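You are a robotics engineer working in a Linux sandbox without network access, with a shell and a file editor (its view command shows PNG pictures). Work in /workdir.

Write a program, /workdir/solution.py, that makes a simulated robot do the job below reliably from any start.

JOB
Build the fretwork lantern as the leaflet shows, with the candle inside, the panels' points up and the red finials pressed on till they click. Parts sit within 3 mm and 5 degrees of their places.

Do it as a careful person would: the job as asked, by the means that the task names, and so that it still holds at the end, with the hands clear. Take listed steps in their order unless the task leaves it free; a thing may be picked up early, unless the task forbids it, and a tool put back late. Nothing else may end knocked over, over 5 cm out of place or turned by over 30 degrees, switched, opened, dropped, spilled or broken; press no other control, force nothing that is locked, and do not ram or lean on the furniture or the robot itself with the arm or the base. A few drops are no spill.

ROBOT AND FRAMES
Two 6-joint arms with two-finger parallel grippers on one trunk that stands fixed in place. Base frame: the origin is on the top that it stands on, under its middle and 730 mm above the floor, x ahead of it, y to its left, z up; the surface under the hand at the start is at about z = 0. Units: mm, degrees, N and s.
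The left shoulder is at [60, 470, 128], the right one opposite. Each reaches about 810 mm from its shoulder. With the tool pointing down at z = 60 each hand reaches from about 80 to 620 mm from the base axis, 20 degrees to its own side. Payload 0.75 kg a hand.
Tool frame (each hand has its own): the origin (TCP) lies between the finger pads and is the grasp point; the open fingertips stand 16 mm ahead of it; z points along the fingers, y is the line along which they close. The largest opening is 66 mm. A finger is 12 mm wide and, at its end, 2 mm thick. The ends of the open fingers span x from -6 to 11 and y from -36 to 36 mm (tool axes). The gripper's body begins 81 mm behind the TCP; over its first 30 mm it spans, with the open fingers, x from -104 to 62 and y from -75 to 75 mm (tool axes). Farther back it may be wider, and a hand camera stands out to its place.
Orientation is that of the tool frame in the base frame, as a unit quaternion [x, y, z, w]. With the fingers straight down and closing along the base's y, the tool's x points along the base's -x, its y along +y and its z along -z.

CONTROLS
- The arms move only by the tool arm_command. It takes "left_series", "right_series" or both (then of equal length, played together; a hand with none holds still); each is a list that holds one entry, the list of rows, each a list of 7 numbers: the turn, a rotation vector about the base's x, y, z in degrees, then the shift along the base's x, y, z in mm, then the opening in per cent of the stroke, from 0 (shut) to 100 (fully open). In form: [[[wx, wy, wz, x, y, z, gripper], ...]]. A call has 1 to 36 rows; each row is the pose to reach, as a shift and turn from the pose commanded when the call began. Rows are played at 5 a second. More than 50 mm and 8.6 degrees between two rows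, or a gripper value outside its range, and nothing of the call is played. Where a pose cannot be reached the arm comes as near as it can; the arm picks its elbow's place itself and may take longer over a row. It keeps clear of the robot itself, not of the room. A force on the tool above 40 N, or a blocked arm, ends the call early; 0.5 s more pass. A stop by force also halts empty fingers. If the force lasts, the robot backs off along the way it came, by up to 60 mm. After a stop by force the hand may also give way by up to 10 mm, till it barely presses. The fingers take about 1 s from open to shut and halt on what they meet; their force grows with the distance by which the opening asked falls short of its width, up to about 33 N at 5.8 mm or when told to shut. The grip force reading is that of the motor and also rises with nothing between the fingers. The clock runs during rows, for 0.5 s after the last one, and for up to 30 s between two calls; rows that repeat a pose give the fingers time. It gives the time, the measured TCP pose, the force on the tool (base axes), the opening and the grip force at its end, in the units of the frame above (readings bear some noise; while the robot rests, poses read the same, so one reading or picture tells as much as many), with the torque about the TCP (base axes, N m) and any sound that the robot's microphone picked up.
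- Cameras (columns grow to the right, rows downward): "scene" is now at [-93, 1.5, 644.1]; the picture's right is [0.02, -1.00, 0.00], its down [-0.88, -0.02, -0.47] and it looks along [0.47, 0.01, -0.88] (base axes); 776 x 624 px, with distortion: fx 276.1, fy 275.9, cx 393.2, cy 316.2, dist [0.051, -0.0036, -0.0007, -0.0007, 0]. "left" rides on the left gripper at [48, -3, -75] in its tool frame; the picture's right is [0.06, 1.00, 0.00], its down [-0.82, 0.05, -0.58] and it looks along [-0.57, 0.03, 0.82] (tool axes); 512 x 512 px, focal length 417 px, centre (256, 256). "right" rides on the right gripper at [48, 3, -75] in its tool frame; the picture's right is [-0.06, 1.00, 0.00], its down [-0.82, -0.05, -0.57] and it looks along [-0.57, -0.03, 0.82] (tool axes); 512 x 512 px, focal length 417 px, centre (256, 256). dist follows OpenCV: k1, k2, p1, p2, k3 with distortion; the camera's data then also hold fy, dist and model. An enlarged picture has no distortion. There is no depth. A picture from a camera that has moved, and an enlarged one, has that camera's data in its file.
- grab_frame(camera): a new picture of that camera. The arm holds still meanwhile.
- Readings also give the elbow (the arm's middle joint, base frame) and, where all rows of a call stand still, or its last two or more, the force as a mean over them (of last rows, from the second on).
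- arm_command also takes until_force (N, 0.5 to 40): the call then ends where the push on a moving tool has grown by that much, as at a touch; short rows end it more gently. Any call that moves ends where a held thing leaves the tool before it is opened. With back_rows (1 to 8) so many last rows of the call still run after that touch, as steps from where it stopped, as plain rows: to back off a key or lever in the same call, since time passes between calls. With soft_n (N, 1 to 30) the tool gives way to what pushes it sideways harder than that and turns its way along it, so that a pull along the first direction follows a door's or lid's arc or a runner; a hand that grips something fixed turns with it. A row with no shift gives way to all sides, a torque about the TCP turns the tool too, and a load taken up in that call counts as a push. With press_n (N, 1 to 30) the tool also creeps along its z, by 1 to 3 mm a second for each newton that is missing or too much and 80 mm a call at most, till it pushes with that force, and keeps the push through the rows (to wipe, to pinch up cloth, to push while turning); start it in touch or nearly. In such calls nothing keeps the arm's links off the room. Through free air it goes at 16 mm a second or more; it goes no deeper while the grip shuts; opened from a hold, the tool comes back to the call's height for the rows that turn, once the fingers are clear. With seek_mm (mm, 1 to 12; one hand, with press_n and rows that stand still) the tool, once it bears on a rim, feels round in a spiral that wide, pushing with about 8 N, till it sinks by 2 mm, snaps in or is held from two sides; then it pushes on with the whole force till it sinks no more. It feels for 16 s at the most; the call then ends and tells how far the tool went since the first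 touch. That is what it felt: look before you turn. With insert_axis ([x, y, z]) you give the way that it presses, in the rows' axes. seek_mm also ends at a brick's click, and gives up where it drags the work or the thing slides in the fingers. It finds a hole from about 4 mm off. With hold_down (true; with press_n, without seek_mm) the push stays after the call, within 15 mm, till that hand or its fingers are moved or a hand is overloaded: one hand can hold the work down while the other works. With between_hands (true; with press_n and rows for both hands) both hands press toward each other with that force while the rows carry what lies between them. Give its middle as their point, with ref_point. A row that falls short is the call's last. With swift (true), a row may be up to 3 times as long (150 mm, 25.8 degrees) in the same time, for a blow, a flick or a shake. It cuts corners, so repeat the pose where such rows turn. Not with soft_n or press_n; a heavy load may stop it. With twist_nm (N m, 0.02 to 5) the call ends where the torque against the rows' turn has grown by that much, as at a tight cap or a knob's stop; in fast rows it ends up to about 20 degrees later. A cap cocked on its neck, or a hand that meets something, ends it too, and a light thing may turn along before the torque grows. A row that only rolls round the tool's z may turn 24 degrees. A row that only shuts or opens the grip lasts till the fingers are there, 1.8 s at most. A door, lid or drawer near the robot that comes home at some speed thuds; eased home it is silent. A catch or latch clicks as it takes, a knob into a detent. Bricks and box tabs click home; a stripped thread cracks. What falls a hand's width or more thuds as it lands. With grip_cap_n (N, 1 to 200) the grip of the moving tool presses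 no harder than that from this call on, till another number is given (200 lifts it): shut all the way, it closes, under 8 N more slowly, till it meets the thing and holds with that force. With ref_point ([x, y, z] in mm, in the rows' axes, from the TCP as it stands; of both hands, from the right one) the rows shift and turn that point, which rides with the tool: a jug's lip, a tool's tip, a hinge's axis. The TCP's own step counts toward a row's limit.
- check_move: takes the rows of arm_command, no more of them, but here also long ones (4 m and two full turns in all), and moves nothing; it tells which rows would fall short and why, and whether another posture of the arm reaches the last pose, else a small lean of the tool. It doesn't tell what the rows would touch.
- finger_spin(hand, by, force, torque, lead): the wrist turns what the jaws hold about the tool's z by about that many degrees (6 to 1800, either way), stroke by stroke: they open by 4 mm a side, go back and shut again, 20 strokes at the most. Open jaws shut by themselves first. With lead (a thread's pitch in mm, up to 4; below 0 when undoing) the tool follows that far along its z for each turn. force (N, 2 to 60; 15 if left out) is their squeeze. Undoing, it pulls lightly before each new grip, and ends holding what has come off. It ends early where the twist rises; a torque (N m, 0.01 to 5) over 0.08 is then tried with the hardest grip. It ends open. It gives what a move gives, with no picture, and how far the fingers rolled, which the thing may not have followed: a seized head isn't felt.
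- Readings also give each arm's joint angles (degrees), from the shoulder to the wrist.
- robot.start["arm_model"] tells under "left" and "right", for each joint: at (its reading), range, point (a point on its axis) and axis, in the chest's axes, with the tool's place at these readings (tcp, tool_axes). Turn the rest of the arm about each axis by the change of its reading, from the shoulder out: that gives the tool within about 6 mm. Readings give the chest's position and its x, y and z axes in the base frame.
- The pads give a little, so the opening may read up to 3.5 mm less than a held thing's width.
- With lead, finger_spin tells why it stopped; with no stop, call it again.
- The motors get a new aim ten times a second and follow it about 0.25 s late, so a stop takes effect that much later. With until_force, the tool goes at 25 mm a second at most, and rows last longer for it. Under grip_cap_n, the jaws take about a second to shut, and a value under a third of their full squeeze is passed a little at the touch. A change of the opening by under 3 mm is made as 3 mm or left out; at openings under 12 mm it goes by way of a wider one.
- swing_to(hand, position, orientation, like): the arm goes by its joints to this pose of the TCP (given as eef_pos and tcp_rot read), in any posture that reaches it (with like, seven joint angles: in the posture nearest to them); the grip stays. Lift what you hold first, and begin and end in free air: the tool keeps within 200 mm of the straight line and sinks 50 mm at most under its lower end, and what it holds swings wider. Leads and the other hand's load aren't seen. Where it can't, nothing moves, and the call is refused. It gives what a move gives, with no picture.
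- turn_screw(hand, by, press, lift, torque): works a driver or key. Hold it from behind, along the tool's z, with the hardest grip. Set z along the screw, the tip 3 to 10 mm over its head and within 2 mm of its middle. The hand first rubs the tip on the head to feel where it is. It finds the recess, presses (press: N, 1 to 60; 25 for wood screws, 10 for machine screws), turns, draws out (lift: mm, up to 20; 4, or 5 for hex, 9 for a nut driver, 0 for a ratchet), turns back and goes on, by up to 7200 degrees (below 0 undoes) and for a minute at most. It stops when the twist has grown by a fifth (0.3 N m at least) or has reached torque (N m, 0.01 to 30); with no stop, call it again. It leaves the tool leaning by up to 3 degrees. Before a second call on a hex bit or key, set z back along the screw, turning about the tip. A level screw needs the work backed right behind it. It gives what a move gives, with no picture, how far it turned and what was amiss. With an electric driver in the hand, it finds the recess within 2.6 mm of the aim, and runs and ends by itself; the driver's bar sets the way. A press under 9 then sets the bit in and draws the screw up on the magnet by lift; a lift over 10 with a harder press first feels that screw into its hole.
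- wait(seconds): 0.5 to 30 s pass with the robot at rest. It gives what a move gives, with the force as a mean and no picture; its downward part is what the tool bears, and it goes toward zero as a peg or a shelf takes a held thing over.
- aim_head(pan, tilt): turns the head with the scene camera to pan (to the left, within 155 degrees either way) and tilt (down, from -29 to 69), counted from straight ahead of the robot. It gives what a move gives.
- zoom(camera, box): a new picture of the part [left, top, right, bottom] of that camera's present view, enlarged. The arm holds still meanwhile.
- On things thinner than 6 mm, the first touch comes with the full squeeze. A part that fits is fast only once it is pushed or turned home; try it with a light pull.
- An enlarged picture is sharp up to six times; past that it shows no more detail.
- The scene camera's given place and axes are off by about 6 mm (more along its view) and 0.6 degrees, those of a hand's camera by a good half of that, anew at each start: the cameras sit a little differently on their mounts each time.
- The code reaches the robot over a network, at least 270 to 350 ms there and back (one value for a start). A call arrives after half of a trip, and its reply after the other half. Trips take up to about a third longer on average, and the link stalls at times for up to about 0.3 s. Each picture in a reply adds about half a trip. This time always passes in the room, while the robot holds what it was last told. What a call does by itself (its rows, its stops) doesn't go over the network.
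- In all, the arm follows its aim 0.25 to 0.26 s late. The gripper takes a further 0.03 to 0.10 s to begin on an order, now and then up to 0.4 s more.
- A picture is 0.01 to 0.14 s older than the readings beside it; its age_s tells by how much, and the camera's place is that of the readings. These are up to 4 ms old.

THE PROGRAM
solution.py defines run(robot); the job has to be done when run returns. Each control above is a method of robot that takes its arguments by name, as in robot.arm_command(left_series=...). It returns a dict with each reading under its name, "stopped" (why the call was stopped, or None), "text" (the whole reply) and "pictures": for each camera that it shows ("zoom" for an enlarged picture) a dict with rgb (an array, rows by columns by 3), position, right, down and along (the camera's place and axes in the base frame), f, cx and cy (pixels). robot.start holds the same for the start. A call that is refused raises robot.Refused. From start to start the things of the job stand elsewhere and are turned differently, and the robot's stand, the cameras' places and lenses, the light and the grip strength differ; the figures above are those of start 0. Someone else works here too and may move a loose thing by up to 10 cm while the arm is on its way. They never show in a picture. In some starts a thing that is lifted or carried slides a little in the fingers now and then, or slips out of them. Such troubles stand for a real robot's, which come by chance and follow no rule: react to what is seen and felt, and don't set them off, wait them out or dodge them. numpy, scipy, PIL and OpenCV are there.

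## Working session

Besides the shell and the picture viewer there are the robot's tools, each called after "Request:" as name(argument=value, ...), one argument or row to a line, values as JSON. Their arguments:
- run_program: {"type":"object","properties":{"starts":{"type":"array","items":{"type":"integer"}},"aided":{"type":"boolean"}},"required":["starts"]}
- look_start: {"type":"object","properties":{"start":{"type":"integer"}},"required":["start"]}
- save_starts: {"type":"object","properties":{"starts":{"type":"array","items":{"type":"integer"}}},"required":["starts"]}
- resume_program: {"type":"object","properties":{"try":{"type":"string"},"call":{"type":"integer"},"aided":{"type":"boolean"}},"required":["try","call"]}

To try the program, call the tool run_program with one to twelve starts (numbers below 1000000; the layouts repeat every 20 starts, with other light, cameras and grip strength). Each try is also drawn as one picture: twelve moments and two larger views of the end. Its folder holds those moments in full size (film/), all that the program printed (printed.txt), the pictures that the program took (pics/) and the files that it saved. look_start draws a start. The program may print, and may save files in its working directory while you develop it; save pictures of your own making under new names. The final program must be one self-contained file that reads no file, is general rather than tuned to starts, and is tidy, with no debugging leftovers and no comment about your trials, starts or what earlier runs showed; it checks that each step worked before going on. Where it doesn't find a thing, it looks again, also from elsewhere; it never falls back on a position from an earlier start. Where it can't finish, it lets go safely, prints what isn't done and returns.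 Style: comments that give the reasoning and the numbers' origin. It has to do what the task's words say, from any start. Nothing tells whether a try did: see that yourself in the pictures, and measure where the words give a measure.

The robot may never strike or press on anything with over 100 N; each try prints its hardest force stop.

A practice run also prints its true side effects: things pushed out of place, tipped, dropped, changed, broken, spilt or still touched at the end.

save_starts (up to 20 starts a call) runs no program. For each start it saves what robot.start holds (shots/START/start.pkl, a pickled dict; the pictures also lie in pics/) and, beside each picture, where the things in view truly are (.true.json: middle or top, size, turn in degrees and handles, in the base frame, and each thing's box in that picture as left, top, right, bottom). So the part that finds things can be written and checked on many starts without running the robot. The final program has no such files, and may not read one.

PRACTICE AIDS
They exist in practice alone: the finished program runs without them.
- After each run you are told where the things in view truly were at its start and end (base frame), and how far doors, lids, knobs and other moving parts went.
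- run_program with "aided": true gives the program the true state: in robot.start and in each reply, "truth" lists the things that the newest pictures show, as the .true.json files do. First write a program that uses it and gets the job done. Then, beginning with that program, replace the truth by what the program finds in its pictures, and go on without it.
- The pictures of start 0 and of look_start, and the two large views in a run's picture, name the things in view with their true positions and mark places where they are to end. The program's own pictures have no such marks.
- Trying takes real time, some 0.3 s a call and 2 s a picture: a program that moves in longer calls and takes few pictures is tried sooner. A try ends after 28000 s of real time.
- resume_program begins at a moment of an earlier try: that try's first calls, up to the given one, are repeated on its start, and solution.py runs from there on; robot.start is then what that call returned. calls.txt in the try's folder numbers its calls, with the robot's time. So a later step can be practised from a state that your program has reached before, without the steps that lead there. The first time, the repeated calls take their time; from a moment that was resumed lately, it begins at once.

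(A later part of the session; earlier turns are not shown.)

```bash
cd /workdir && cat src/c_parts.py src/g_survey.py
```

```text
# ----------------------------------------------------------------------------
# The kit's parts, measured in close-up pictures. Each part's origin is the middle of the
# face that it stands on; a post's is the middle of its shoulder, above the tenon.
# ----------------------------------------------------------------------------
PITCH = 46.0            # from the lantern's axis to a post's, along each side
FOOT_TOP = 22.0
RECESS_RADIUS, RECESS_DEPTH = 23.45, 4.8
TENON, POST_BODY, PIN = 16.0, 105.0, 21.0
PANEL_HALF, PANEL_HEIGHT = 40.5, 104.0
ROOF_THICK, ROOF_HOLE = 10.0, 26.4
FINIAL_HEIGHT = 24.0
CORNERS = square(PITCH)


def make_foot():
    s = Shape()
    s.outline(square(63.55), FOOT_TOP - 0.45, step=6, weight=0.5)
    s.outline(square(63.7), 0.45, step=8, weight=0.3)
    for corner in CORNERS:
        s.outline(square(6.05, corner)[::-1], FOOT_TOP, step=2, kind=Shape.RIM)
    s.circle(RECESS_RADIUS, FOOT_TOP, step=4, weight=0.7)
    s.add_solid(box((-63.5, 63.5), (-63.5, 63.5), (0.5, FOOT_TOP - 0.5)))
    return s


def make_post():
    """The grooves, 5 mm wide and deep, are in the faces towards -x and -y."""
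    s = Shape()
    h, w, floor = 9.88, 2.5, -5.0       # the rounded corners show 0.1 mm inside the 20 mm square
    section = [(h, h), (-h, h), (-h, w), (floor, w), (floor, -w), (-h, -w), (-h, -h),
               (-w, -h), (-w, floor), (w, floor), (w, -h), (h, -h)]
    for z in (0.2, POST_BODY - 0.2):
        s.outline(section, z, step=1.5)
    for x, y in section:
        if max(abs(x), abs(y)) == h:
            s.line((x, y, 0), (x, y, POST_BODY), step=5)
    s.outline(square(6), -TENON, step=2)
    for x, y in square(6):
        s.line((x, y, -TENON), (x, y, 0))
    s.lathe([(3.5, POST_BODY - 1), (3.5, POST_BODY + PIN - 2), (2.0, POST_BODY + PIN)], creases=[2], step=1.5)
    for x, y in (((floor, h), (floor, h)), ((-h, h), (w, h)), ((w, h), (-h, h)), ((-h, -w), (-h, -w))):
        s.add_solid(box(x, y, (0.2, POST_BODY - 0.2)))
    s.add_solid(box((-6, 6), (-6, 6), (-TENON, 0.2)))
    return s


def make_panel():
    s = Shape()
    rim = [(PANEL_HALF * i, 2 * j) for i, j in square(1)]
    for z in (0, PANEL_HEIGHT):
        for a, b in zip(rim, rim[1:] + rim[:1]):        # seen from above, only the short edges tell where it ends
            s.line((*a, z), (*b, z), step=3 if a[1] == b[1] else 0.5)
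    for x, y in rim:
        s.line((x, y, 0), (x, y, PANEL_HEIGHT), step=4)
    s.add_solid(box((-PANEL_HALF, PANEL_HALF), (-2, 2), (0, PANEL_HEIGHT)))
    return s


def make_roof():
    s = Shape()
    s.outline(square(61.65), ROOF_THICK - 0.45, step=6, weight=0.5)
    s.outline(square(61.65), 0.45, step=8, weight=0.3)
    for corner in CORNERS:
        s.circle(4.05, ROOF_THICK, corner, step=1.5, kind=Shape.RIM)
    s.circle(ROOF_HOLE, ROOF_THICK, step=4)
    s.add_solid(box((-61.6, 61.6), (-61.6, 61.6), (0.5, ROOF_THICK - 0.5)))
    return s


def make_cup():
    s = Shape()
    s.lathe([(22.0, 0), (22.85, 1), (22.85, 14)], creases=[2])
    s.circle(20.8, 14, step=2)
    return s


def make_candle():
    s = Shape()
    s.lathe([(17.4, 0), (18.85, 2), (18.85, 34.2), (16.5, 38)], creases=[3])
    return s


def make_finial():
    s = Shape()
    s.lathe([(8.85, 0), (11, 5.1), (11, 16), (9.4, 20.6), (5.5, FINIAL_HEIGHT)], step=1.0)
    return s


def make_cowl():
    s = Shape()
    s.lathe([(24.7, 0), (25.8, 2), (25.8, 7)], step=3)
    s.lathe([(30.95, 7), (30.95, 9), (24.3, 15.7), (16.9, 19.3), (7.5, 22)], creases=[1], step=3)
    s.lathe([(7.5, 20), (7.5, 36), (4, 39)], creases=[1, 2], step=1.5)
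    return s


class Rest:
    """A way for a part to stand or lie: its pose, the yaws worth trying, how far off its height and its tilt may be,
    and the piece of rack round it, if any."""

    def __init__(self, R, z, yaws, height=0.8, tilt=1.0, rack=None):
        self.pose, self.yaws, self.rack = frame([0, 0, z], R), list(yaws), rack
        turn = 0.5 * (self.yaws[1] - self.yaws[0]) if len(self.yaws) > 1 else 0.1
        self.sigma = [4.0, 4.0, height, tilt, tilt, turn]


class Kind:
    """What is known of one sort of part.

    tone is its colour against the table's: the logarithms of red to green, of blue to green, and of red.
    core are points spread through its body. rests begin with the one that the kit is laid out in.
    turns are the turns about its axis that leave it the same.
    holds are the ways to take it, and it is width wide between the fingers.
    seats are its places in the foot's frame. Its tips come to them first, entry before it is home,
    and the fingers let go of it proud above them.
    """

    def __init__(self, name, shape, tone, core, rests, turns, holds, width, seats, entry, tips=((0, 0, 0),), proud=0.0):
        self.name, self.shape, self.tone, self.core = name, shape, np.float32(tone), np.array(core)
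        self.rests, self.turns, self.holds, self.width = rests, list(turns), holds, width
        self.seats, self.entry, self.tips, self.proud = seats, entry, np.array(tips, float), proud
        self.count, self.round = len(seats), len(self.turns) > 4
        self.opening = width + 14.0         # the fingers pass 7 mm from it on either side
        self.cloud = np.vstack([solid.surface(7.0) for solid, _ in shape.solids])
        self.radius = lengths(self.cloud[:, :2]).max()
        self.standing = next((rest for rest in rests if not rest.rack and tilt_of(rest.pose) == 0), None)


FLAT, ON_SIDE = np.eye(3), rot_y(90)
QUARTERS, ALL_ROUND = range(0, 360, 90), range(0, 360, 15)
LEANS = (0, 10, -10, 20, -20, 30, -30, 38, -38, 45, -45, 51, 56)    # beyond these the hand meets the table
EAVES = FOOT_TOP + POST_BODY
PLATE = np.vstack([ring(34, 0, n=8), [(*c, 0) for c in square(55) + [(56, 0), (0, 56), (-56, 0), (0, -56)]]])


def four(*place):
    return [frame(R=rot_z(a)) @ frame(place) for a in QUARTERS]


def reaching(point, bearings=(0,), leans=LEANS, price=0.0):
    """Holds in which the fingertips reach to a point of the part, with the hand's camera at these bearings.
    They reach as far down as they can, since a part may slide in the fingers."""
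    return [(point, bearing, lean, price + (lean / 22) ** 2) for lean in leans for bearing in bearings]


# The foot and the roof are wider than the fingers open, so they are pinched between their edge and their hole.
FOOT = Kind("foot", make_foot(), (0.46, -0.28, 0.3), PLATE + 20 * UP,
            rests=[Rest(FLAT, 0, range(0, 90, 10), height=2.5)], turns=QUARTERS,
            holds=reaching((0, (64 + RECESS_RADIUS) / 2, FOOT_TOP - 4.0), (0, 180), LEANS[:7]),
            width=64 - RECESS_RADIUS, seats=[frame()], entry=0.0)
CUP = Kind("cup", make_cup(), (0.42, -0.76, 0.1), np.vstack([ring(17, 7, n=8), ring(7, 4, n=4)]),
           rests=[Rest(FLAT, 0, [0])], turns=ALL_ROUND, holds=reaching((0, 0, 4.0)), width=46.0,
           seats=[frame([0, 0, FOOT_TOP - RECESS_DEPTH])], entry=RECESS_DEPTH, proud=1.5)
CANDLE = Kind("candle", make_candle(), (0.58, -0.6, 0.6), np.vstack([ring(13, z, n=6) for z in (6, 32)]),
              rests=[Rest(FLAT, 0, [0]), Rest(ON_SIDE, 19, range(0, 360, 30))], turns=ALL_ROUND,
              holds=reaching((0, 0, 15.0)), width=38.0, seats=[frame([0, 0, FOOT_TOP - RECESS_DEPTH + 3])], entry=11.0)
POST = Kind("post", make_post(), (0.23, -0.17, 0.38),
            [(x, y, z) for z in (5, 35, 70, 100) for x, y in square(6.5)] + [(0, 0, 115)],
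            rests=[Rest(FLAT, 20, range(0, 360, 30), rack=box((-27, 27), (-27, 27), (-20, -0.5)))]
            + [Rest(ON_SIDE @ rot_z(a), 10, range(0, 360, 15)) for a in QUARTERS],
            turns=[0], holds=reaching((0, 0, 76.0), QUARTERS), width=20.0,
            seats=four(PITCH, PITCH, FOOT_TOP), entry=TENON, tips=[(0, 0, -TENON)])
# A panel stands in its rack with the point of its fretwork up. Its holds are those that fit between two posts.
PANEL = Kind("panel", make_panel(), (0.4, -0.29, -0.4), [(x, 0, z) for x in (-35, 0, 35) for z in (25, 50, 75, 99)],
             rests=[Rest(FLAT, 4, range(0, 180, 12), 1.5, 2.0, rack=box((-51, 51), (-28, 28), (-4, 16))),
                    Rest(rot_x(90), 2, range(0, 360, 12))], turns=(0, 180),
             holds=reaching((-15, 0, 72.0), leans=(0, -10, -20)) + reaching((-15, 0, 60.0), leans=[-10], price=0.1)
             + reaching((-15, 0, 82.0), leans=(-20, -30, -38), price=0.5) + reaching((-4, 0, 72.0), leans=[10], price=0.5),
             width=4.0, seats=four(0, PITCH, FOOT_TOP), entry=POST_BODY, tips=[(-PANEL_HALF, 0, 0), (PANEL_HALF, 0, 0)])
ROOF = Kind("roof", make_roof(), (0.46, -0.28, 0.3), PLATE + 8 * UP,
            rests=[Rest(FLAT, 12, range(0, 90, 10), 3.0, 2.0, rack=box((-50, 50), (-50, 50), (-12, -7))),
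                   Rest(FLAT, 0, range(0, 90, 10), 4.0, 4.0)], turns=QUARTERS,
            holds=[hold for z, price in ((-3.0, 0), (1.5, 2))
                   for hold in reaching((0, (62 + ROOF_HOLE) / 2, z), (0, 180), LEANS[:7], price)],
            width=62 - ROOF_HOLE, seats=[frame([0, 0, EAVES])], entry=PIN, tips=[(*c, 0) for c in CORNERS])
FINIAL = Kind("finial", make_finial(), (1.2, 0.17, 0.35), np.vstack([ring(6, z, n=4) for z in (6, 17)]),
              rests=[Rest(FLAT, 0, [0]), Rest(ON_SIDE, 11, range(0, 360, 30))], turns=ALL_ROUND,
              holds=reaching((0, 0, 2.5)), width=22.0, seats=four(PITCH, PITCH, EAVES + ROOF_THICK),
              entry=PIN - ROOF_THICK, proud=1.8)
COWL = Kind("cowl", make_cowl(), (0.35, -0.62, 0.1), np.vstack([ring(24, 10, n=8), ring(13, 17, n=4), [(0, 0, 30)]]),
            rests=[Rest(FLAT, 0, [0])], turns=ALL_ROUND, holds=reaching((0, 0, 22.0)), width=15.0,
            seats=[frame([0, 0, EAVES + ROOF_THICK - 7])], entry=7.0)
KIT = (FOOT, CUP, CANDLE, POST, PANEL, ROOF, FINIAL, COWL)      # in the leaflet's order


# ----------------------------------------------------------------------------
# Finding things anywhere on the table: colour proposes, and the fit of the edges decides.
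# ----------------------------------------------------------------------------
TABLE_X, TABLE_Y = (-170.0, 620.0), (-500.0, 500.0)     # all that either arm can reach, and a little more


def table_grid(step):
    x, y = np.meshgrid(np.arange(*TABLE_X, step), np.arange(*TABLE_Y, step), indexing="ij")
    return np.stack([x, y, np.zeros_like(x)], axis=-1)


def table_colour(view):
    """The table is the greenest large thing in any picture of it."""
    pixels = view.smooth[::6, ::6].reshape(-1, 3)
    green = pixels[:, 1] / (pixels[:, 0] + pixels[:, 2] + 30)
    return np.median(pixels[green >= np.percentile(green, 70)], axis=0)


def overview(robot):
    """One sharp picture of the whole table, pieced together from enlargements of the head's view."""
    whole = robot.grab_frame(camera="scene")["pictures"]["scene"]
    plain = View(whole)
    corners = np.array(list(itertools.product(TABLE_X, TABLE_Y, (0, 60))))
    uv = np.clip(plain.project(corners), 0, plain.size)
    low, high = uv.min(axis=0), uv.max(axis=0)
    scale = 1050 / plain.f                              # about 1.5 pixels a millimetre
    size = np.round((high - low) * scale).astype(int)
    centre = (plain.centre + 0.5 - low) * scale
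    canvas = np.zeros((size[1], size[0], 3), np.uint8)
    # The boxes are given in the distorted picture, where the table looks up to 6 % larger.
    low, high = (np.clip(plain.centre + (k - plain.centre) * 1.06, 0, plain.size) for k in (low, high))
    cell, tint = (high - low) / (3, 2), None
    for i, j in ((1, 0), (1, 1), (0, 0), (0, 1), (2, 0), (2, 1))[::-1]:
        crop = np.clip([low + cell * (i - 0.04, j - 0.04), low + cell * (i + 1.04, j + 1.04)], 0, plain.size)
        tile = View(robot.zoom(camera="scene", box=crop.ravel().tolist())["pictures"]["zoom"])
        tint = table_colour(tile) if tint is None else tint
        even = np.clip(tile.rgb * (tint / table_colour(tile)), 0, 255).astype(np.uint8)     # each has its own exposure
        k = 1050 / tile.f
        cv2.warpAffine(even, np.c_[k * np.eye(2), centre - 0.5 - k * tile.centre], tuple(size), canvas,
                       cv2.INTER_CUBIC, cv2.BORDER_TRANSPARENT)
    return View({**whole, "rgb": canvas, "f": 1050.0, "cx": centre[0], "cy": centre[1]})


def sample(image, uv):
    """The image's values at these pixels; zero outside it."""
    u, v = np.round(uv[..., 0]).astype(int), np.round(uv[..., 1]).astype(int)
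    inside = (u >= 0) & (u < image.shape[1]) & (v >= 0) & (v < image.shape[0])
    return image[v * inside, u * inside] * inside


class Search:
    """Looks for parts in one picture."""

    def __init__(self, view, solids):
        self.view, self.solids = view, []
        red, green, blue = cv2.split(np.log((view.smooth + 8) / (table_colour(view) + 8)).astype(np.float32))
        self.tone = np.dstack([red - green, blue - green, red])
        self.open = np.ones(view.rgb.shape[:2], np.uint8)       # where nothing known is seen
        self.explain(solids)

    def explain(self, solids):
        self.solids += solids
        for solid, T in solids:
            corners = apply(T, solid.corners)
            if (apply(inv(self.view.pose), corners)[:, 2] > 5).all():
                cv2.fillConvexPoly(self.open, cv2.convexHull(np.round(self.view.project(corners)).astype(np.int32)), 0)

    def likeness(self, kind):
        spread = np.float32([0.08, 0.1, 0.45]) + np.float32([0.12, 0.12, 0]) * np.abs(kind.tone)
        return np.exp(-0.5 * (((self.tone - kind.tone) / spread) ** 2).sum(axis=2))

    def proposals(self, kind, rest, likeness):
        """Poses of a part, resting as rest, at which the points of its core show its colour."""
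        core = apply(rest.pose, kind.core)
        middle = core.mean(axis=0) * (1, 1, 0)
        grid = table_grid(4.0).reshape(-1, 3)
        near = cv2.dilate((likeness > 0.4).astype(np.uint8), np.ones((7, 7)))
        grid = grid[np.mean([sample(near, self.view.project(grid + p - middle)) for p in core], axis=0) > 0.15]
        if not len(grid):
            return
        marks = np.array([sample(likeness, self.view.project(grid[:, None] + (core - middle) @ rot_z(yaw).T)).mean(1)
                          for yaw in rest.yaws])
        for _ in range(kind.count * (2 + len(rest.yaws))):
            k, i = np.unravel_index(marks.argmax(), marks.shape)
            if marks[k, i] < 0.3:
                return
            yield frame(grid[i], rot_z(rest.yaws[k])) @ shifted(rest.pose, -middle)
            marks[k, lengths(grid - grid[i]) < 18] = 0

    def refine(self, kind, rest, guess):
        rack = [(rest.rack, guess)] if rest.rack else []
        return fit_pose([self.view], kind.shape, guess, rest.sigma, self.solids + rack, tries=500)

    def is_free(self, kind, T):
        core = apply(T, kind.core)
        return all((solid.distance(apply(inv(P), core)) < 0).mean() < 0.15 for solid, P in self.solids)

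    def along_rack(self, racked, count):
        """Up to count more panels in the slots, about 52 mm apart, beside those at the poses racked.
        A panel that the camera sees edge-on shows too little colour to be proposed."""
        rest, found = PANEL.rests[0], []
        while len(found) < count:
            known = racked + [pose for pose, _ in found]
            slots = [upright(T) @ frame([0, step, rest.pose[2, 3] - T[2, 3]]) for T in known for step in (-52, 52)]
            fits = [self.refine(PANEL, rest, T) for T in slots if all(apart(T, other) > 25 for other in known)]
            fit = max(fits, key=lambda fit: fit.merit, default=None)
            if fit is None or fit.support < 0.75:
                break
            found.append((fit.pose, rest))
            self.explain(PANEL.shape.placed(fit.pose))
        return found

    def find(self, kind, count, rests, racked=()):
        """The pose and the rest of up to count parts of this kind. Each one found hides what is behind it."""
        likeness, found = self.likeness(kind), []
        for least in (0.85, 0.7):
            if kind is PANEL:
                found += self.along_rack([*racked, *(pose for pose, rest in found if rest.rack)], count - len(found))
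            if len(found) == count:
                break
            unexplained = np.where(self.open, likeness, np.float32(0.25))
            fits = [(self.refine(kind, rest, guess), rest)
                    for rest in rests for guess in self.proposals(kind, rest, unexplained)]
            for fit, rest in sorted(fits, key=lambda pair: -pair[0].merit):
                uv = self.view.project(apply(fit.pose, kind.core))
                shown = sample(self.open, uv) > 0
                if (len(found) < count and fit.support > least and shown.mean() > 0.35
                        and sample(likeness, uv[shown]).mean() > 0.3 and self.is_free(kind, fit.pose)):
                    found.append((fit.pose, rest))
                    self.explain(kind.shape.placed(fit.pose))
        return found


def find_leaflet(view):
    """The leaflet is the one large white thing on the table: a card 430 wide that leans back from its lower edge."""
    white = ((view.smooth / table_colour(view)).min(axis=2) > 1.22).astype(np.uint8)
    white = cv2.morphologyEx(white, cv2.MORPH_OPEN, np.ones((4, 4)))
    _, labels, stats, middles = cv2.connectedComponentsWithStats(cv2.morphologyEx(white, cv2.MORPH_CLOSE, np.ones((25, 25))))
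    on_table = np.abs(view.on_level(middles[1:], 0.0)[:, 1]) < TABLE_Y[1]
    if not on_table.any() or stats[1:, cv2.CC_STAT_AREA][on_table].max() < 8000:
        return []
    chosen = 1 + np.argmax(stats[1:, cv2.CC_STAT_AREA] * on_table)
    hull = view.on_level(cv2.convexHull(cv2.findNonZero((labels == chosen).astype(np.uint8)))[:, 0], 0.0)
    hull = cv2.approxPolyDP(hull[:, None, :2].astype(np.float32), 6.0, True)[:, 0]
    a, b = min(((a, b) for a, b in zip(hull, np.roll(hull, 1, axis=0)) if norm(a - b) > 0.4 * lengths(hull - a).max()),
               key=lambda side: norm(side[0] + side[1]))
    along = unit(a - b) * np.sign(a[1] - b[1])
    T = frame([*a, 0], rot_z(np.degrees(np.arctan2(-along[0], along[1]))))
    reach = (hull[hull[:, 0] < max(a[0], b[0]) + 40] - a) @ along
    return [(Solid([(x, y, z) for x, z in ((-8, 0), (110, 285), (280, 0)) for y in (reach.min() - 8, reach.max() + 8)]), T)]
```

```bash
cd /workdir && cat src/e_arm.py src/d_fit.py
```

```text
# ----------------------------------------------------------------------------
# An arm. Its joints read up to five degrees off and stick within a dead band, so every move
# is worked out in joint angles, corrected for both, and only then turned into rows.
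# ----------------------------------------------------------------------------
class Trouble(Exception):
    """A step that didn't work out, in words."""


def wedge(*levels):
    """A finger's piece through (z, x from, x to, y from, y to), y counted outwards from the fingertip's face."""
    return Solid([(x, y, z) for z, x0, x1, y0, y1 in levels for x in (x0, x1) for y in (y0, y1)])


# The hand in its tool frame, measured in pictures from the other hand's camera.
FINGER = [wedge((16.3, -2, 9.3, -0.3, 2.6), (-37, -23, 19.5, 2.5, 27)),
          wedge((-37, -23, 19.5, 2.5, 27), (-52, -29, 29, 3.5, 29), (-80, -20, 20, 4.5, 29))]
HAND_BODY = [box((-37, 31), (-76, 76), (-116, -78)),        # the rail
             box((20, 62), (-9, 9), (-96, -72)),            # the camera
             box((-120, -36), (-24, 24), (-144, -92)),      # a bracket on the other side
             box((-39, 30), (-36, 36), (-228, -116))]       # the wrist
PAD = np.array([3.5, 0.0, 12.0])        # where the fingers press on what they hold
TIP = np.array([3.5, 0.0, 16.3])        # the middle of the shut fingers' end


def fingers(tool, opening):
    return [(piece, tool @ np.diag([1.0, side, 1, 1]) @ frame([0, opening / 2, 0]))
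            for side in (1, -1) for piece in FINGER]


class Arm:
    # Link lengths and the upper arm's crank (mm, degrees), fitted to the readings.
    UPPER, CRANK, FORE, HAND = 305.85, 11.21, 300.0, 199.7
    # Joint ranges with a margin. The waist is refused beyond -55 and 76 degrees ("would meet the
    # robot's body"), and the wrist is kept bent, away from the posture where two of its axes line up.
    LOW = np.array([-50.0, -95.0, 24.0, -150.0, 12.0, -170.0])
    HIGH = np.array([75.0, 68.0, 165.0, 150.0, 123.0, 170.0])
    STIFFNESS = np.array([1.0, 3.3, 2.3, 0.3, 0.65, 0.2])       # N m a degree, from the readings under load
    STROKE = 66.0

    def __init__(self, robot, name):
        self.robot, self.name = robot, name
        self.side = 1 if name == "right" else -1
        self.shoulder = np.array([60.0, -470.0 * self.side, 128.1])
        self.errors = np.zeros(15)      # of the joints' zeros, the camera's mount and the base's place
        self._read(robot.start)
        self.mount = inv(self.forward(self.q)) @ View(robot.start["pictures"][name]).pose
        self.aim = self.q.copy()        # the joint angles last commanded
        self.aim_known = False
        self.asked = self.STROKE        # the opening last commanded
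        self.snapped = False            # whether a snap has been heard
        self.load, self.hold = None, None       # the thing in the fingers, and its pose in the tool frame
        # A joint comes to rest at its aim, plus its droop, less its dead band in the way that it went.
        # Both are learnt on the move, from these typical values on.
        self.droop = np.array([0.0, 0.7, 0.6, 0.0, 0.0, 0.0])
        self.band = np.array([0.33, 0.62, 0.5, 0.16, 0.13, 0.33])
        self.doubt = np.array([np.diag([b, 0.25 * b]) ** 2 for b in self.band])

    # -- kinematics --
    def links(self, q):
        """The elbow, the wrist and the tool's pose for true joint angles."""
        R = rot_z(self.side * q[0])
        elbow = self.shoulder + R @ rot_y(q[1] + self.CRANK)[:, 2] * self.UPPER
        R = R @ rot_y(q[1] + q[2])
        wrist = elbow + R[:, 2] * self.FORE
        R = R @ rot_z(self.side * q[3]) @ rot_y(q[4]) @ rot_z(self.side * q[5])
        return elbow, wrist, frame(wrist + R[:, 2] * self.HAND, R)

    def forward(self, q):
        return self.links(q)[2]

    def backward(self, T):
        """The true joint angles for a tool pose, or for many; not numbers where the arm is too short."""
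        x, y, z = np.moveaxis(T[..., :3, 3] - self.HAND * T[..., :3, 2] - self.shoulder, -1, 0)
        bearing, slope, far = np.arctan2(y, x), np.arctan2(np.hypot(x, y), z), np.sqrt(x * x + y * y + z * z)
        with np.errstate(invalid="ignore"):
            upper = slope - np.arccos((self.UPPER ** 2 + far ** 2 - self.FORE ** 2) / (2 * self.UPPER * far))
            fore = slope + np.arccos((self.FORE ** 2 + far ** 2 - self.UPPER ** 2) / (2 * self.FORE * far))
        x, y, z = np.moveaxis(T[..., :3, :3], (-2, -1), (0, 1))         # the tool's axes, turned into the forearm's
        x, y = np.cos(bearing) * x + np.sin(bearing) * y, np.cos(bearing) * y - np.sin(bearing) * x
        x, z = np.cos(fore) * x - np.sin(fore) * z, np.sin(fore) * x + np.cos(fore) * z
        q = [self.side * bearing, upper, fore - upper, self.side * np.arctan2(y[2], x[2]),
             np.arccos(np.clip(z[2], -1, 1)), self.side * np.arctan2(z[1], -z[0])]
        return np.degrees(np.stack(q, axis=-1)) + (0, -self.CRANK, self.CRANK, 0, 0, 0)

    def tool_at(self, q):
        """The tool's true pose at these readings."""
        return shifted(self.forward(q + self.errors[:6]), self.errors[12:])

    def camera_at(self, q, errors=None):
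        errors = self.errors if errors is None else errors
        return shifted(self.forward(q + errors[:6]), errors[12:]) @ nudged(self.mount, errors[6:12])

    def readings(self, T):
        """The readings at which the tool truly is at T."""
        return self.backward(shifted(T, -self.errors[12:])) - self.errors[:6]

    def allows(self, q, margin):
        return ((q > self.LOW + margin) & (q < self.HIGH - margin)).all(axis=-1)

    def joints_for(self, T, margin=0.0):
        q = self.readings(T)
        return q if self.allows(q, margin) else None

    @property
    def tool(self):
        return self.tool_at(self.q)

    @property
    def carried(self):
        """The pose of the thing in the fingers."""
        return self.tool @ self.hold

    def solids(self):
        """The hand and the forearm, as something for the other arm to keep clear of."""
        elbow, wrist, _ = self.links(self.q + self.errors[:6])
        forearm = Solid([end + corner for end in (elbow, wrist) for corner in itertools.product((-40, 40), repeat=3)])
        return [(forearm, frame())] + [(piece, self.tool) for piece in HAND_BODY] + fingers(self.tool, self.opening)

    def viewpoints(self, points, near, far, rng):
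        """Random postures from which the camera has one of the points in its picture, above the fingers."""
        poses = []
        for point in rng.choice(points, 1200):
            R = pointing(rng.uniform(-180, 180), rng.uniform(-25, 45), rng.uniform(-25, 25))
            sight = unit([rng.uniform(-0.15, 0.15), -0.3, 1.0]) * rng.uniform(near, far)
            poses.append(frame(point - R @ apply(self.mount, sight), R))
        q = self.readings(np.array(poses))
        return q[self.allows(q, 3.0)]

    # -- readings --
    def _read(self, reply):
        """The joints' readings are rounded to 0.1 degrees, which is a millimetre at the tool,
        so the three large joints are taken from the tool's position."""
        self.reply = reply
        q = np.delete(np.array(reply[self.name + "_joint angles"], float), 2)
        here = self.forward(q)[:3, 3]
        J = np.array([self.forward(q + 0.1 * step)[:3, 3] - here for step in np.eye(6)[:3]]).T / 0.1
        q[:3] += np.linalg.solve(J.T @ J + np.eye(3), J.T @ (reply[self.name + "_eef_pos"] - here))
        self.q = q
        self.opening = reply[self.name + "_opening"]

    def look(self):
        view = View(self.robot.grab_frame(camera=self.name)["pictures"][self.name])
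        view.q = self.q = self.backward(view.pose @ inv(self.mount))
        view.pose = self.camera_at(view.q)
        view.tool = self.tool_at(view.q)
        view.screens = fingers(view.tool, self.opening)
        return view

    # -- moves --
    def play(self, aims):
        """Commands these joint angles, one row each."""
        for first in range(0, len(aims), 36):
            part, start = np.array(aims[first:first + 36]), self.forward(self.aim)
            share = min(100 * self.asked / self.STROKE, 100.0)
            rows = [np.r_[np.roll(difference(self.forward(a), start), 3), share].tolist() for a in part]
            try:
                self._read(self.robot.arm_command(**{self.name + "_series": [rows]}))
            except self.robot.Refused as refusal:
                self.lose_aim()
                raise Trouble(f"the {self.name} arm refused a move: {refusal}") from None
            self.aim = part[-1].copy()
            self.snapped |= "heard:" in self.reply["text"] and "snap" in self.reply["text"]
            if self.reply["stopped"] or "out of reach" in self.reply["text"]:
                self.lose_aim()
                raise Trouble(f"the {self.name} arm was stopped: {self.reply['stopped'] or 'out of reach'}")

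    def lose_aim(self):
        """After a stop, the command lies somewhere near the arm."""
        self.aim, self.aim_known = self.q - self.droop, False

    def fix_aim(self):
        """Rows count from a command that can't be read; swing_to, in free air, sets it to a known pose."""
        if not self.aim_known:
            aim = np.clip(self.q - self.droop, self.LOW, self.HIGH)
            T = self.forward(aim)
            try:
                self._read(self.robot.swing_to(hand=self.name, position=T[:3, 3].tolist(),
                                               orientation=Rotation.from_matrix(T[:3, :3]).as_quat().tolist(),
                                               like=np.insert(aim, 2, 0).tolist()))
                self.aim, self.aim_known = aim, not self.reply["stopped"]
            except self.robot.Refused:
                pass

    def follow(self, path, free=True):
        """Takes the joints through the readings in path, each aim a dead band ahead of its joint.
        After some rows of rest the aims drop back to the middle of the bands, where the joints don't creep.
        A free move touches nothing, so its end tells of droop and bands."""
        before, path = self.q, np.array(path)
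        busy = np.abs(path - before).max(axis=0) > 0.1 * self.band
        way, aims = np.zeros(6), []
        for q, step in zip(path, np.diff(np.vstack([before, path]), axis=0)):
            way = np.where(busy & (np.abs(step) > 1e-4), np.sign(step), way)
            aims.append(q - self.droop + way * self.band)
        self.play(aims + aims[-1:] * 3 + [path[-1] - self.droop])
        if free:
            travel = min(np.abs(path[-1] - before).max() / 20, 1.0)
            for j in np.flatnonzero(way):       # a Kalman step for each joint that was sent somewhere
                P = self.doubt[j] + np.diag([0.03 + 0.6 * travel, 0.01 + 0.06 * travel]) ** 2 * self.band[j] ** 2
                H = np.array([1.0, -way[j]])
                gain = P @ H / (H @ P @ H + 0.03 ** 2 + (0.12 * self.band[j]) ** 2)
                change = gain * (self.q[j] - path[-1, j])
                self.droop[j] += change[0]
                self.band[j] = np.clip(self.band[j] + change[1], 0.06, 1.2)
                self.doubt[j] = P - np.outer(gain, H @ P)

    def between(self, a, b, pace):
        """Joint angles from a to b, easing in and out, with at most pace mm a row."""
        poses = [self.forward(a + (b - a) * t) for t in np.linspace(0, 1, 9)]
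        steps = np.array([difference(B, A) for A, B in zip(poses, poses[1:])])
        need = 8 * max(np.linalg.norm(steps[:, :3], axis=1).max() / pace,
                       np.linalg.norm(steps[:, 3:], axis=1).max() / 6.5)
        speed = np.r_[0.4, np.ones(max(int(np.ceil(need - 1)), 0)), 0.45, 0.15]
        return a + (b - a) * (np.cumsum(speed) / speed.sum())[:, None]

    def slide(self, T, pace, free=True):
        """Moves the tool along the straight line to T, at pace mm a row."""
        start = self.tool
        d = difference(T, start)
        n = int(max(1, np.ceil(norm(d[:3]) / pace), np.ceil(norm(d[3:]) / 5)))
        path = self.readings(np.array([nudged(start, d * k / n) for k in range(1, n + 1)]))
        if not self.allows(path, -1.5).all():
            raise Trouble(f"the {self.name} arm can't reach that far")
        self.follow(path, free)

    def settle(self, T, point, within, tries):
        """Brings the tool to T in small steps, till the given point of it (tool frame) is that near."""
        for _ in range(tries):
            log('      settle', apply(self.tool, point) - apply(T, point), difference(self.tool, T)[3:], self.q - self.readings(T))  # dev
            if norm(apply(self.tool, point) - apply(T, point)) < within and norm(difference(self.tool, T)[3:]) < 0.6:
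                return
            self.slide(T, pace=5.0)

    def bear(self, q, point, force):
        """Presses straight down with a point of the tool that touches something at the readings q.
        Each joint is aimed beyond by what it gives under that force; a plain aim below would make the tool skid."""
        heights = [apply(self.forward(q + 0.01 * step), point)[2] for step in np.vstack([np.zeros(6), np.eye(6)])]
        levers = np.degrees((np.array(heights[1:]) - heights[0]) / 0.01) / 1000       # m
        self.follow(np.linspace(self.aim + self.droop, q - force * levers / self.STIFFNESS, 5)[1:], free=False)

    def draw_back(self, far):
        """Draws the tool back along its fingers, or as nearly so as the joints allow."""
        T = self.tool
        for way in (-T[:3, 2], unit(UP - T[:3, 2]), UP):
            if self.joints_for(shifted(T, far * way)) is not None:
                return self.slide(shifted(T, far * way), pace=8, free=False)

    def relax(self):
        """Takes the command back to where the arm is, so that it no longer presses."""
        self.play([self.q - self.droop] * 2)

    def grip(self, opening):
        self.asked = opening
        self.relax()

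# ----------------------------------------------------------------------------
# Pictures, and fitting a shape's edges to them.
# ----------------------------------------------------------------------------
class View:
    """A picture without distortion, and the pose of its camera (x right, y down, z along)."""

    def __init__(self, picture):
        self.rgb = picture["rgb"]
        self.smooth = cv2.GaussianBlur(self.rgb.astype(np.float32), (0, 0), 0.7)
        axes = np.c_[picture["right"], picture["down"], picture["along"]]
        self.pose = frame(picture["position"], Rotation.from_matrix(axes).as_matrix())
        self.f = picture["f"]
        # The given centre counts from the picture's corner, array indices from the first pixel's middle.
        self.centre = np.array([picture["cx"], picture["cy"]]) - 0.5
        self.size = np.array(self.rgb.shape[1::-1])
        self.tool = frame()     # the pose of the hand that the camera rides on
        self.screens = []       # the parts of the robot that are in the picture

    def correct(self, C):
        """Moves the camera, and the robot with it."""
        self.pose, self.tool = C @ self.pose, C @ self.tool
        self.screens = [(solid, C @ T) for solid, T in self.screens]

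    @property
    def eye(self):
        return self.pose[:3, 3]

    def project(self, points):
        c = apply(inv(self.pose), points)
        return self.centre + self.f * c[..., :2] / np.maximum(c[..., 2:], 1e-3)

    def ray(self, pixel):
        xy = (np.asarray(pixel, float) - self.centre) / self.f
        return np.concatenate([xy, np.ones_like(xy[..., :1])], axis=-1) @ self.pose[:3, :3].T

    def on_level(self, pixel, z):
        d = self.ray(pixel)
        return self.eye + d * (z - self.eye[2]) / np.minimum(d[..., 2:], -1e-3)

    def shows(self, points, border=3):
        uv = self.project(points)
        return ((uv > border) & (uv < self.size - 1 - border)).all(axis=-1)

    def colours(self, uv):
        uv = np.asarray(uv, np.float32)
        grid = uv.reshape(uv.shape[0], -1, 2)
        out = cv2.remap(self.smooth, grid[..., 0], grid[..., 1], cv2.INTER_LINEAR, borderMode=cv2.BORDER_REPLICATE)
        return out.reshape(*uv.shape[:-1], 3)


def warmth(rgb):
    """Every part of the kit is redder than it is blue; the table, the leaflet and the robot are not."""
    return (rgb[..., 0] - rgb[..., 2]) / (rgb[..., 0] + rgb[..., 2] + 12.0)


class Matches:
    """For each visible edge sample of a shape: the likeliest picture edges along its normal."""
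    PEAKS = 4

    def __init__(self, view, shape, T, others, spread):
        rows = shape.seen_from(apply(inv(T), view.eye))
        points = apply(T, rows[:, :3])
        along = view.project(points + 0.01 * rows[:, 3:6] @ T[:3, :3].T) - view.project(points)
        depth = (points - view.eye) @ view.pose[:3, 2]
        keep = view.shows(points) & (depth > 10)
        keep &= np.linalg.norm(along, axis=1) * depth / (0.01 * view.f) > 0.08     # not seen end-on
        keep[keep] = ~(hidden(view.eye, points[keep], shape.placed(T), -0.12)
                       | hidden(view.eye, points[keep], others, 0.4)
                       | hidden(view.eye, points[keep], view.screens, 0.0))
        self.rows, self.points, depth = rows[keep], points[keep], depth[keep]
        self.count = len(self.rows)
        if not self.count:
            return
        along = unit(along[keep])
        self.normal = np.c_[-along[:, 1], along[:, 0]]      # to the edge's right, away from the material
        self.uv = view.project(self.points)
        self.scale = view.f / depth                         # pixels per mm
        slant = ((self.uv - view.centre) / view.f * self.normal).sum(axis=1)
        pull = np.c_[self.normal, -slant] @ view.pose[:3, :3].T * self.scale[:, None]
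        self.jacobian = np.c_[pull, np.radians(np.cross(self.points - T[:3, 3], pull))]
        self.doubt = np.sqrt(((self.jacobian @ spread) ** 2).sum(axis=1))
        self._find_peaks(view, along, int(np.clip(2.5 * np.percentile(self.doubt, 90) + 4, 5, 90)))

    def _find_peaks(self, view, along, reach):
        steps = np.arange(-reach - 2, reach + 3, dtype=float)
        line = self.uv[:, None] + steps[None, :, None] * self.normal[:, None]
        profile = sum(view.colours(line + k * along[:, None]) for k in (-1.5, 0, 1.5)) / 3
        change = (profile[:, 2:] - profile[:, :-2]) / 2
        steep = np.linalg.norm(change, axis=2)
        before, here, after = steep[:, :-2], steep[:, 1:-1], steep[:, 2:]
        inner, outer = profile[:, :-4], profile[:, 4:]
        # Contrast is taken relative to the brightness; 4 % a pixel is about what wood grain gives.
        contrast = here / (np.linalg.norm(profile[:, 2:-2], axis=2) + 40)
        strength = contrast ** 2 / (contrast ** 2 + 0.035 ** 2)
        strength *= (here > before) & (here >= after)
        strength *= np.maximum(warmth(inner), warmth(outer)) > 0.07
        strength *= (self.rows[:, 6, None] != Shape.RIM) | (outer.sum(axis=2) < inner.sum(axis=2))
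        inside = ((line[:, 2:-2] > 1) & (line[:, 2:-2] < view.size - 2)).all(axis=2)
        strength *= inside
        offset = steps[2:-2] + 0.5 * (before - after) / np.minimum(before - 2 * here + after, -1e-6) * (strength > 0)
        near = np.exp(-0.5 * (offset / (2 * self.doubt[:, None] + 3)) ** 2)
        best = np.argsort(-strength * near, axis=1)[:, :self.PEAKS]
        self.offset = np.take_along_axis(offset, best, axis=1)
        self.strength = np.take_along_axis(strength, best, axis=1)


class Fit:
    """A fitted pose, its covariance, and the share of the visible edges that were found in the picture."""

    def __init__(self, pose, covariance, support, count):
        self.pose, self.covariance, self.support, self.count = pose, covariance, support, count

    @property
    def sigma(self):
        return np.sqrt(np.diag(self.covariance))

    @property
    def merit(self):
        """For choosing among fits: edges found count for it, and edges missed count double against it."""
        return self.count * (3 * self.support - 2)


def fit_pose(views, shape, guess, sigma, others=(), tries=1500):
    """The pose near guess at which the shape's edges lie on the pictures' edges.

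    sigma says how far off the guess may be: six standard deviations (shift, turn) or a covariance.
    Many poses drawn from that spread are scored first, since a part's edges run close beside
    one another and a plain descent would settle on the wrong one.
    """
    prior = np.diag(np.square(sigma, dtype=float)) if np.ndim(sigma) == 1 else np.array(sigma)
    stiffness, root = np.linalg.inv(prior), np.linalg.cholesky(prior)
    rng = np.random.default_rng(0)
    T, result = guess, Fit(guess, prior, 0.0, 0)
    for share, draws in ((1.0, tries), (0.35, tries // 3), (0.08, 0), (0.02, 0)):
        found = [m for m in (Matches(v, shape, T, others, share * root) for v in views) if m.count]
        if sum(m.count for m in found) < 6:
            return Fit(guess, prior, 0.0, 0)
        J, offset, strength, doubt, scale, rows = (
            np.concatenate([getattr(m, k) for m in found])
            for k in ("jacobian", "offset", "strength", "doubt", "scale", "rows"))
        weight = rows[:, 7]
        sharp = np.hypot(0.55, 0.1 * scale)         # pixels: blur, and 0.1 mm for the model
        moved = difference(T, guess)

        def agreement(d, width):
            miss = offset - (d @ J.T)[..., None]
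            return strength * np.exp(-0.5 * (miss / width[:, None]) ** 2)

        def score(d, width):
            far = np.einsum("...i,ij,...j", d + moved, stiffness, d + moved)
            return agreement(d, width).max(axis=-1) @ weight - 0.004 * weight.sum() * far

        def descend(d, widths):
            for width in widths:
                agree = agreement(d, width)
                total = agree.sum(axis=1)
                target = (agree * offset).sum(axis=1) / (total + 1e-9)
                # Neighbouring samples share their errors, so about three count as one.
                w = weight * total / (total + 0.3) / width ** 2 / 3
                H = J.T @ (J * w[:, None]) + stiffness
                d = np.linalg.solve(H, J.T @ (w * target) - stiffness @ moved)
            return d, H

        starts = np.zeros((1, 6))
        if draws:
            drawn = (rng.standard_normal((draws, 6)) @ (share * root).T).astype(np.float32)
            marks = np.concatenate([score(part, np.hypot(sharp, 0.25 * doubt))
                                    for part in np.array_split(drawn, 1 + draws // 200)])
            starts = np.vstack([starts, drawn[np.argsort(-marks)[:10]]])
        widths = [np.hypot(sharp, k * doubt) for k in (0.25, 0.25, 0.15, 0.1, 0.05, 0, 0, 0)]
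        d, H = max((descend(d, widths) for d in starts), key=lambda r: score(r[0], sharp))
        T = nudged(T, d)
        hits = (np.abs(offset - (J @ d)[:, None]) < 2 * sharp[:, None]) & (strength > 0.25)
        result = Fit(T, np.linalg.inv(H), float(hits.any(axis=1) @ weight / weight.sum()), len(weight))
    return result
```

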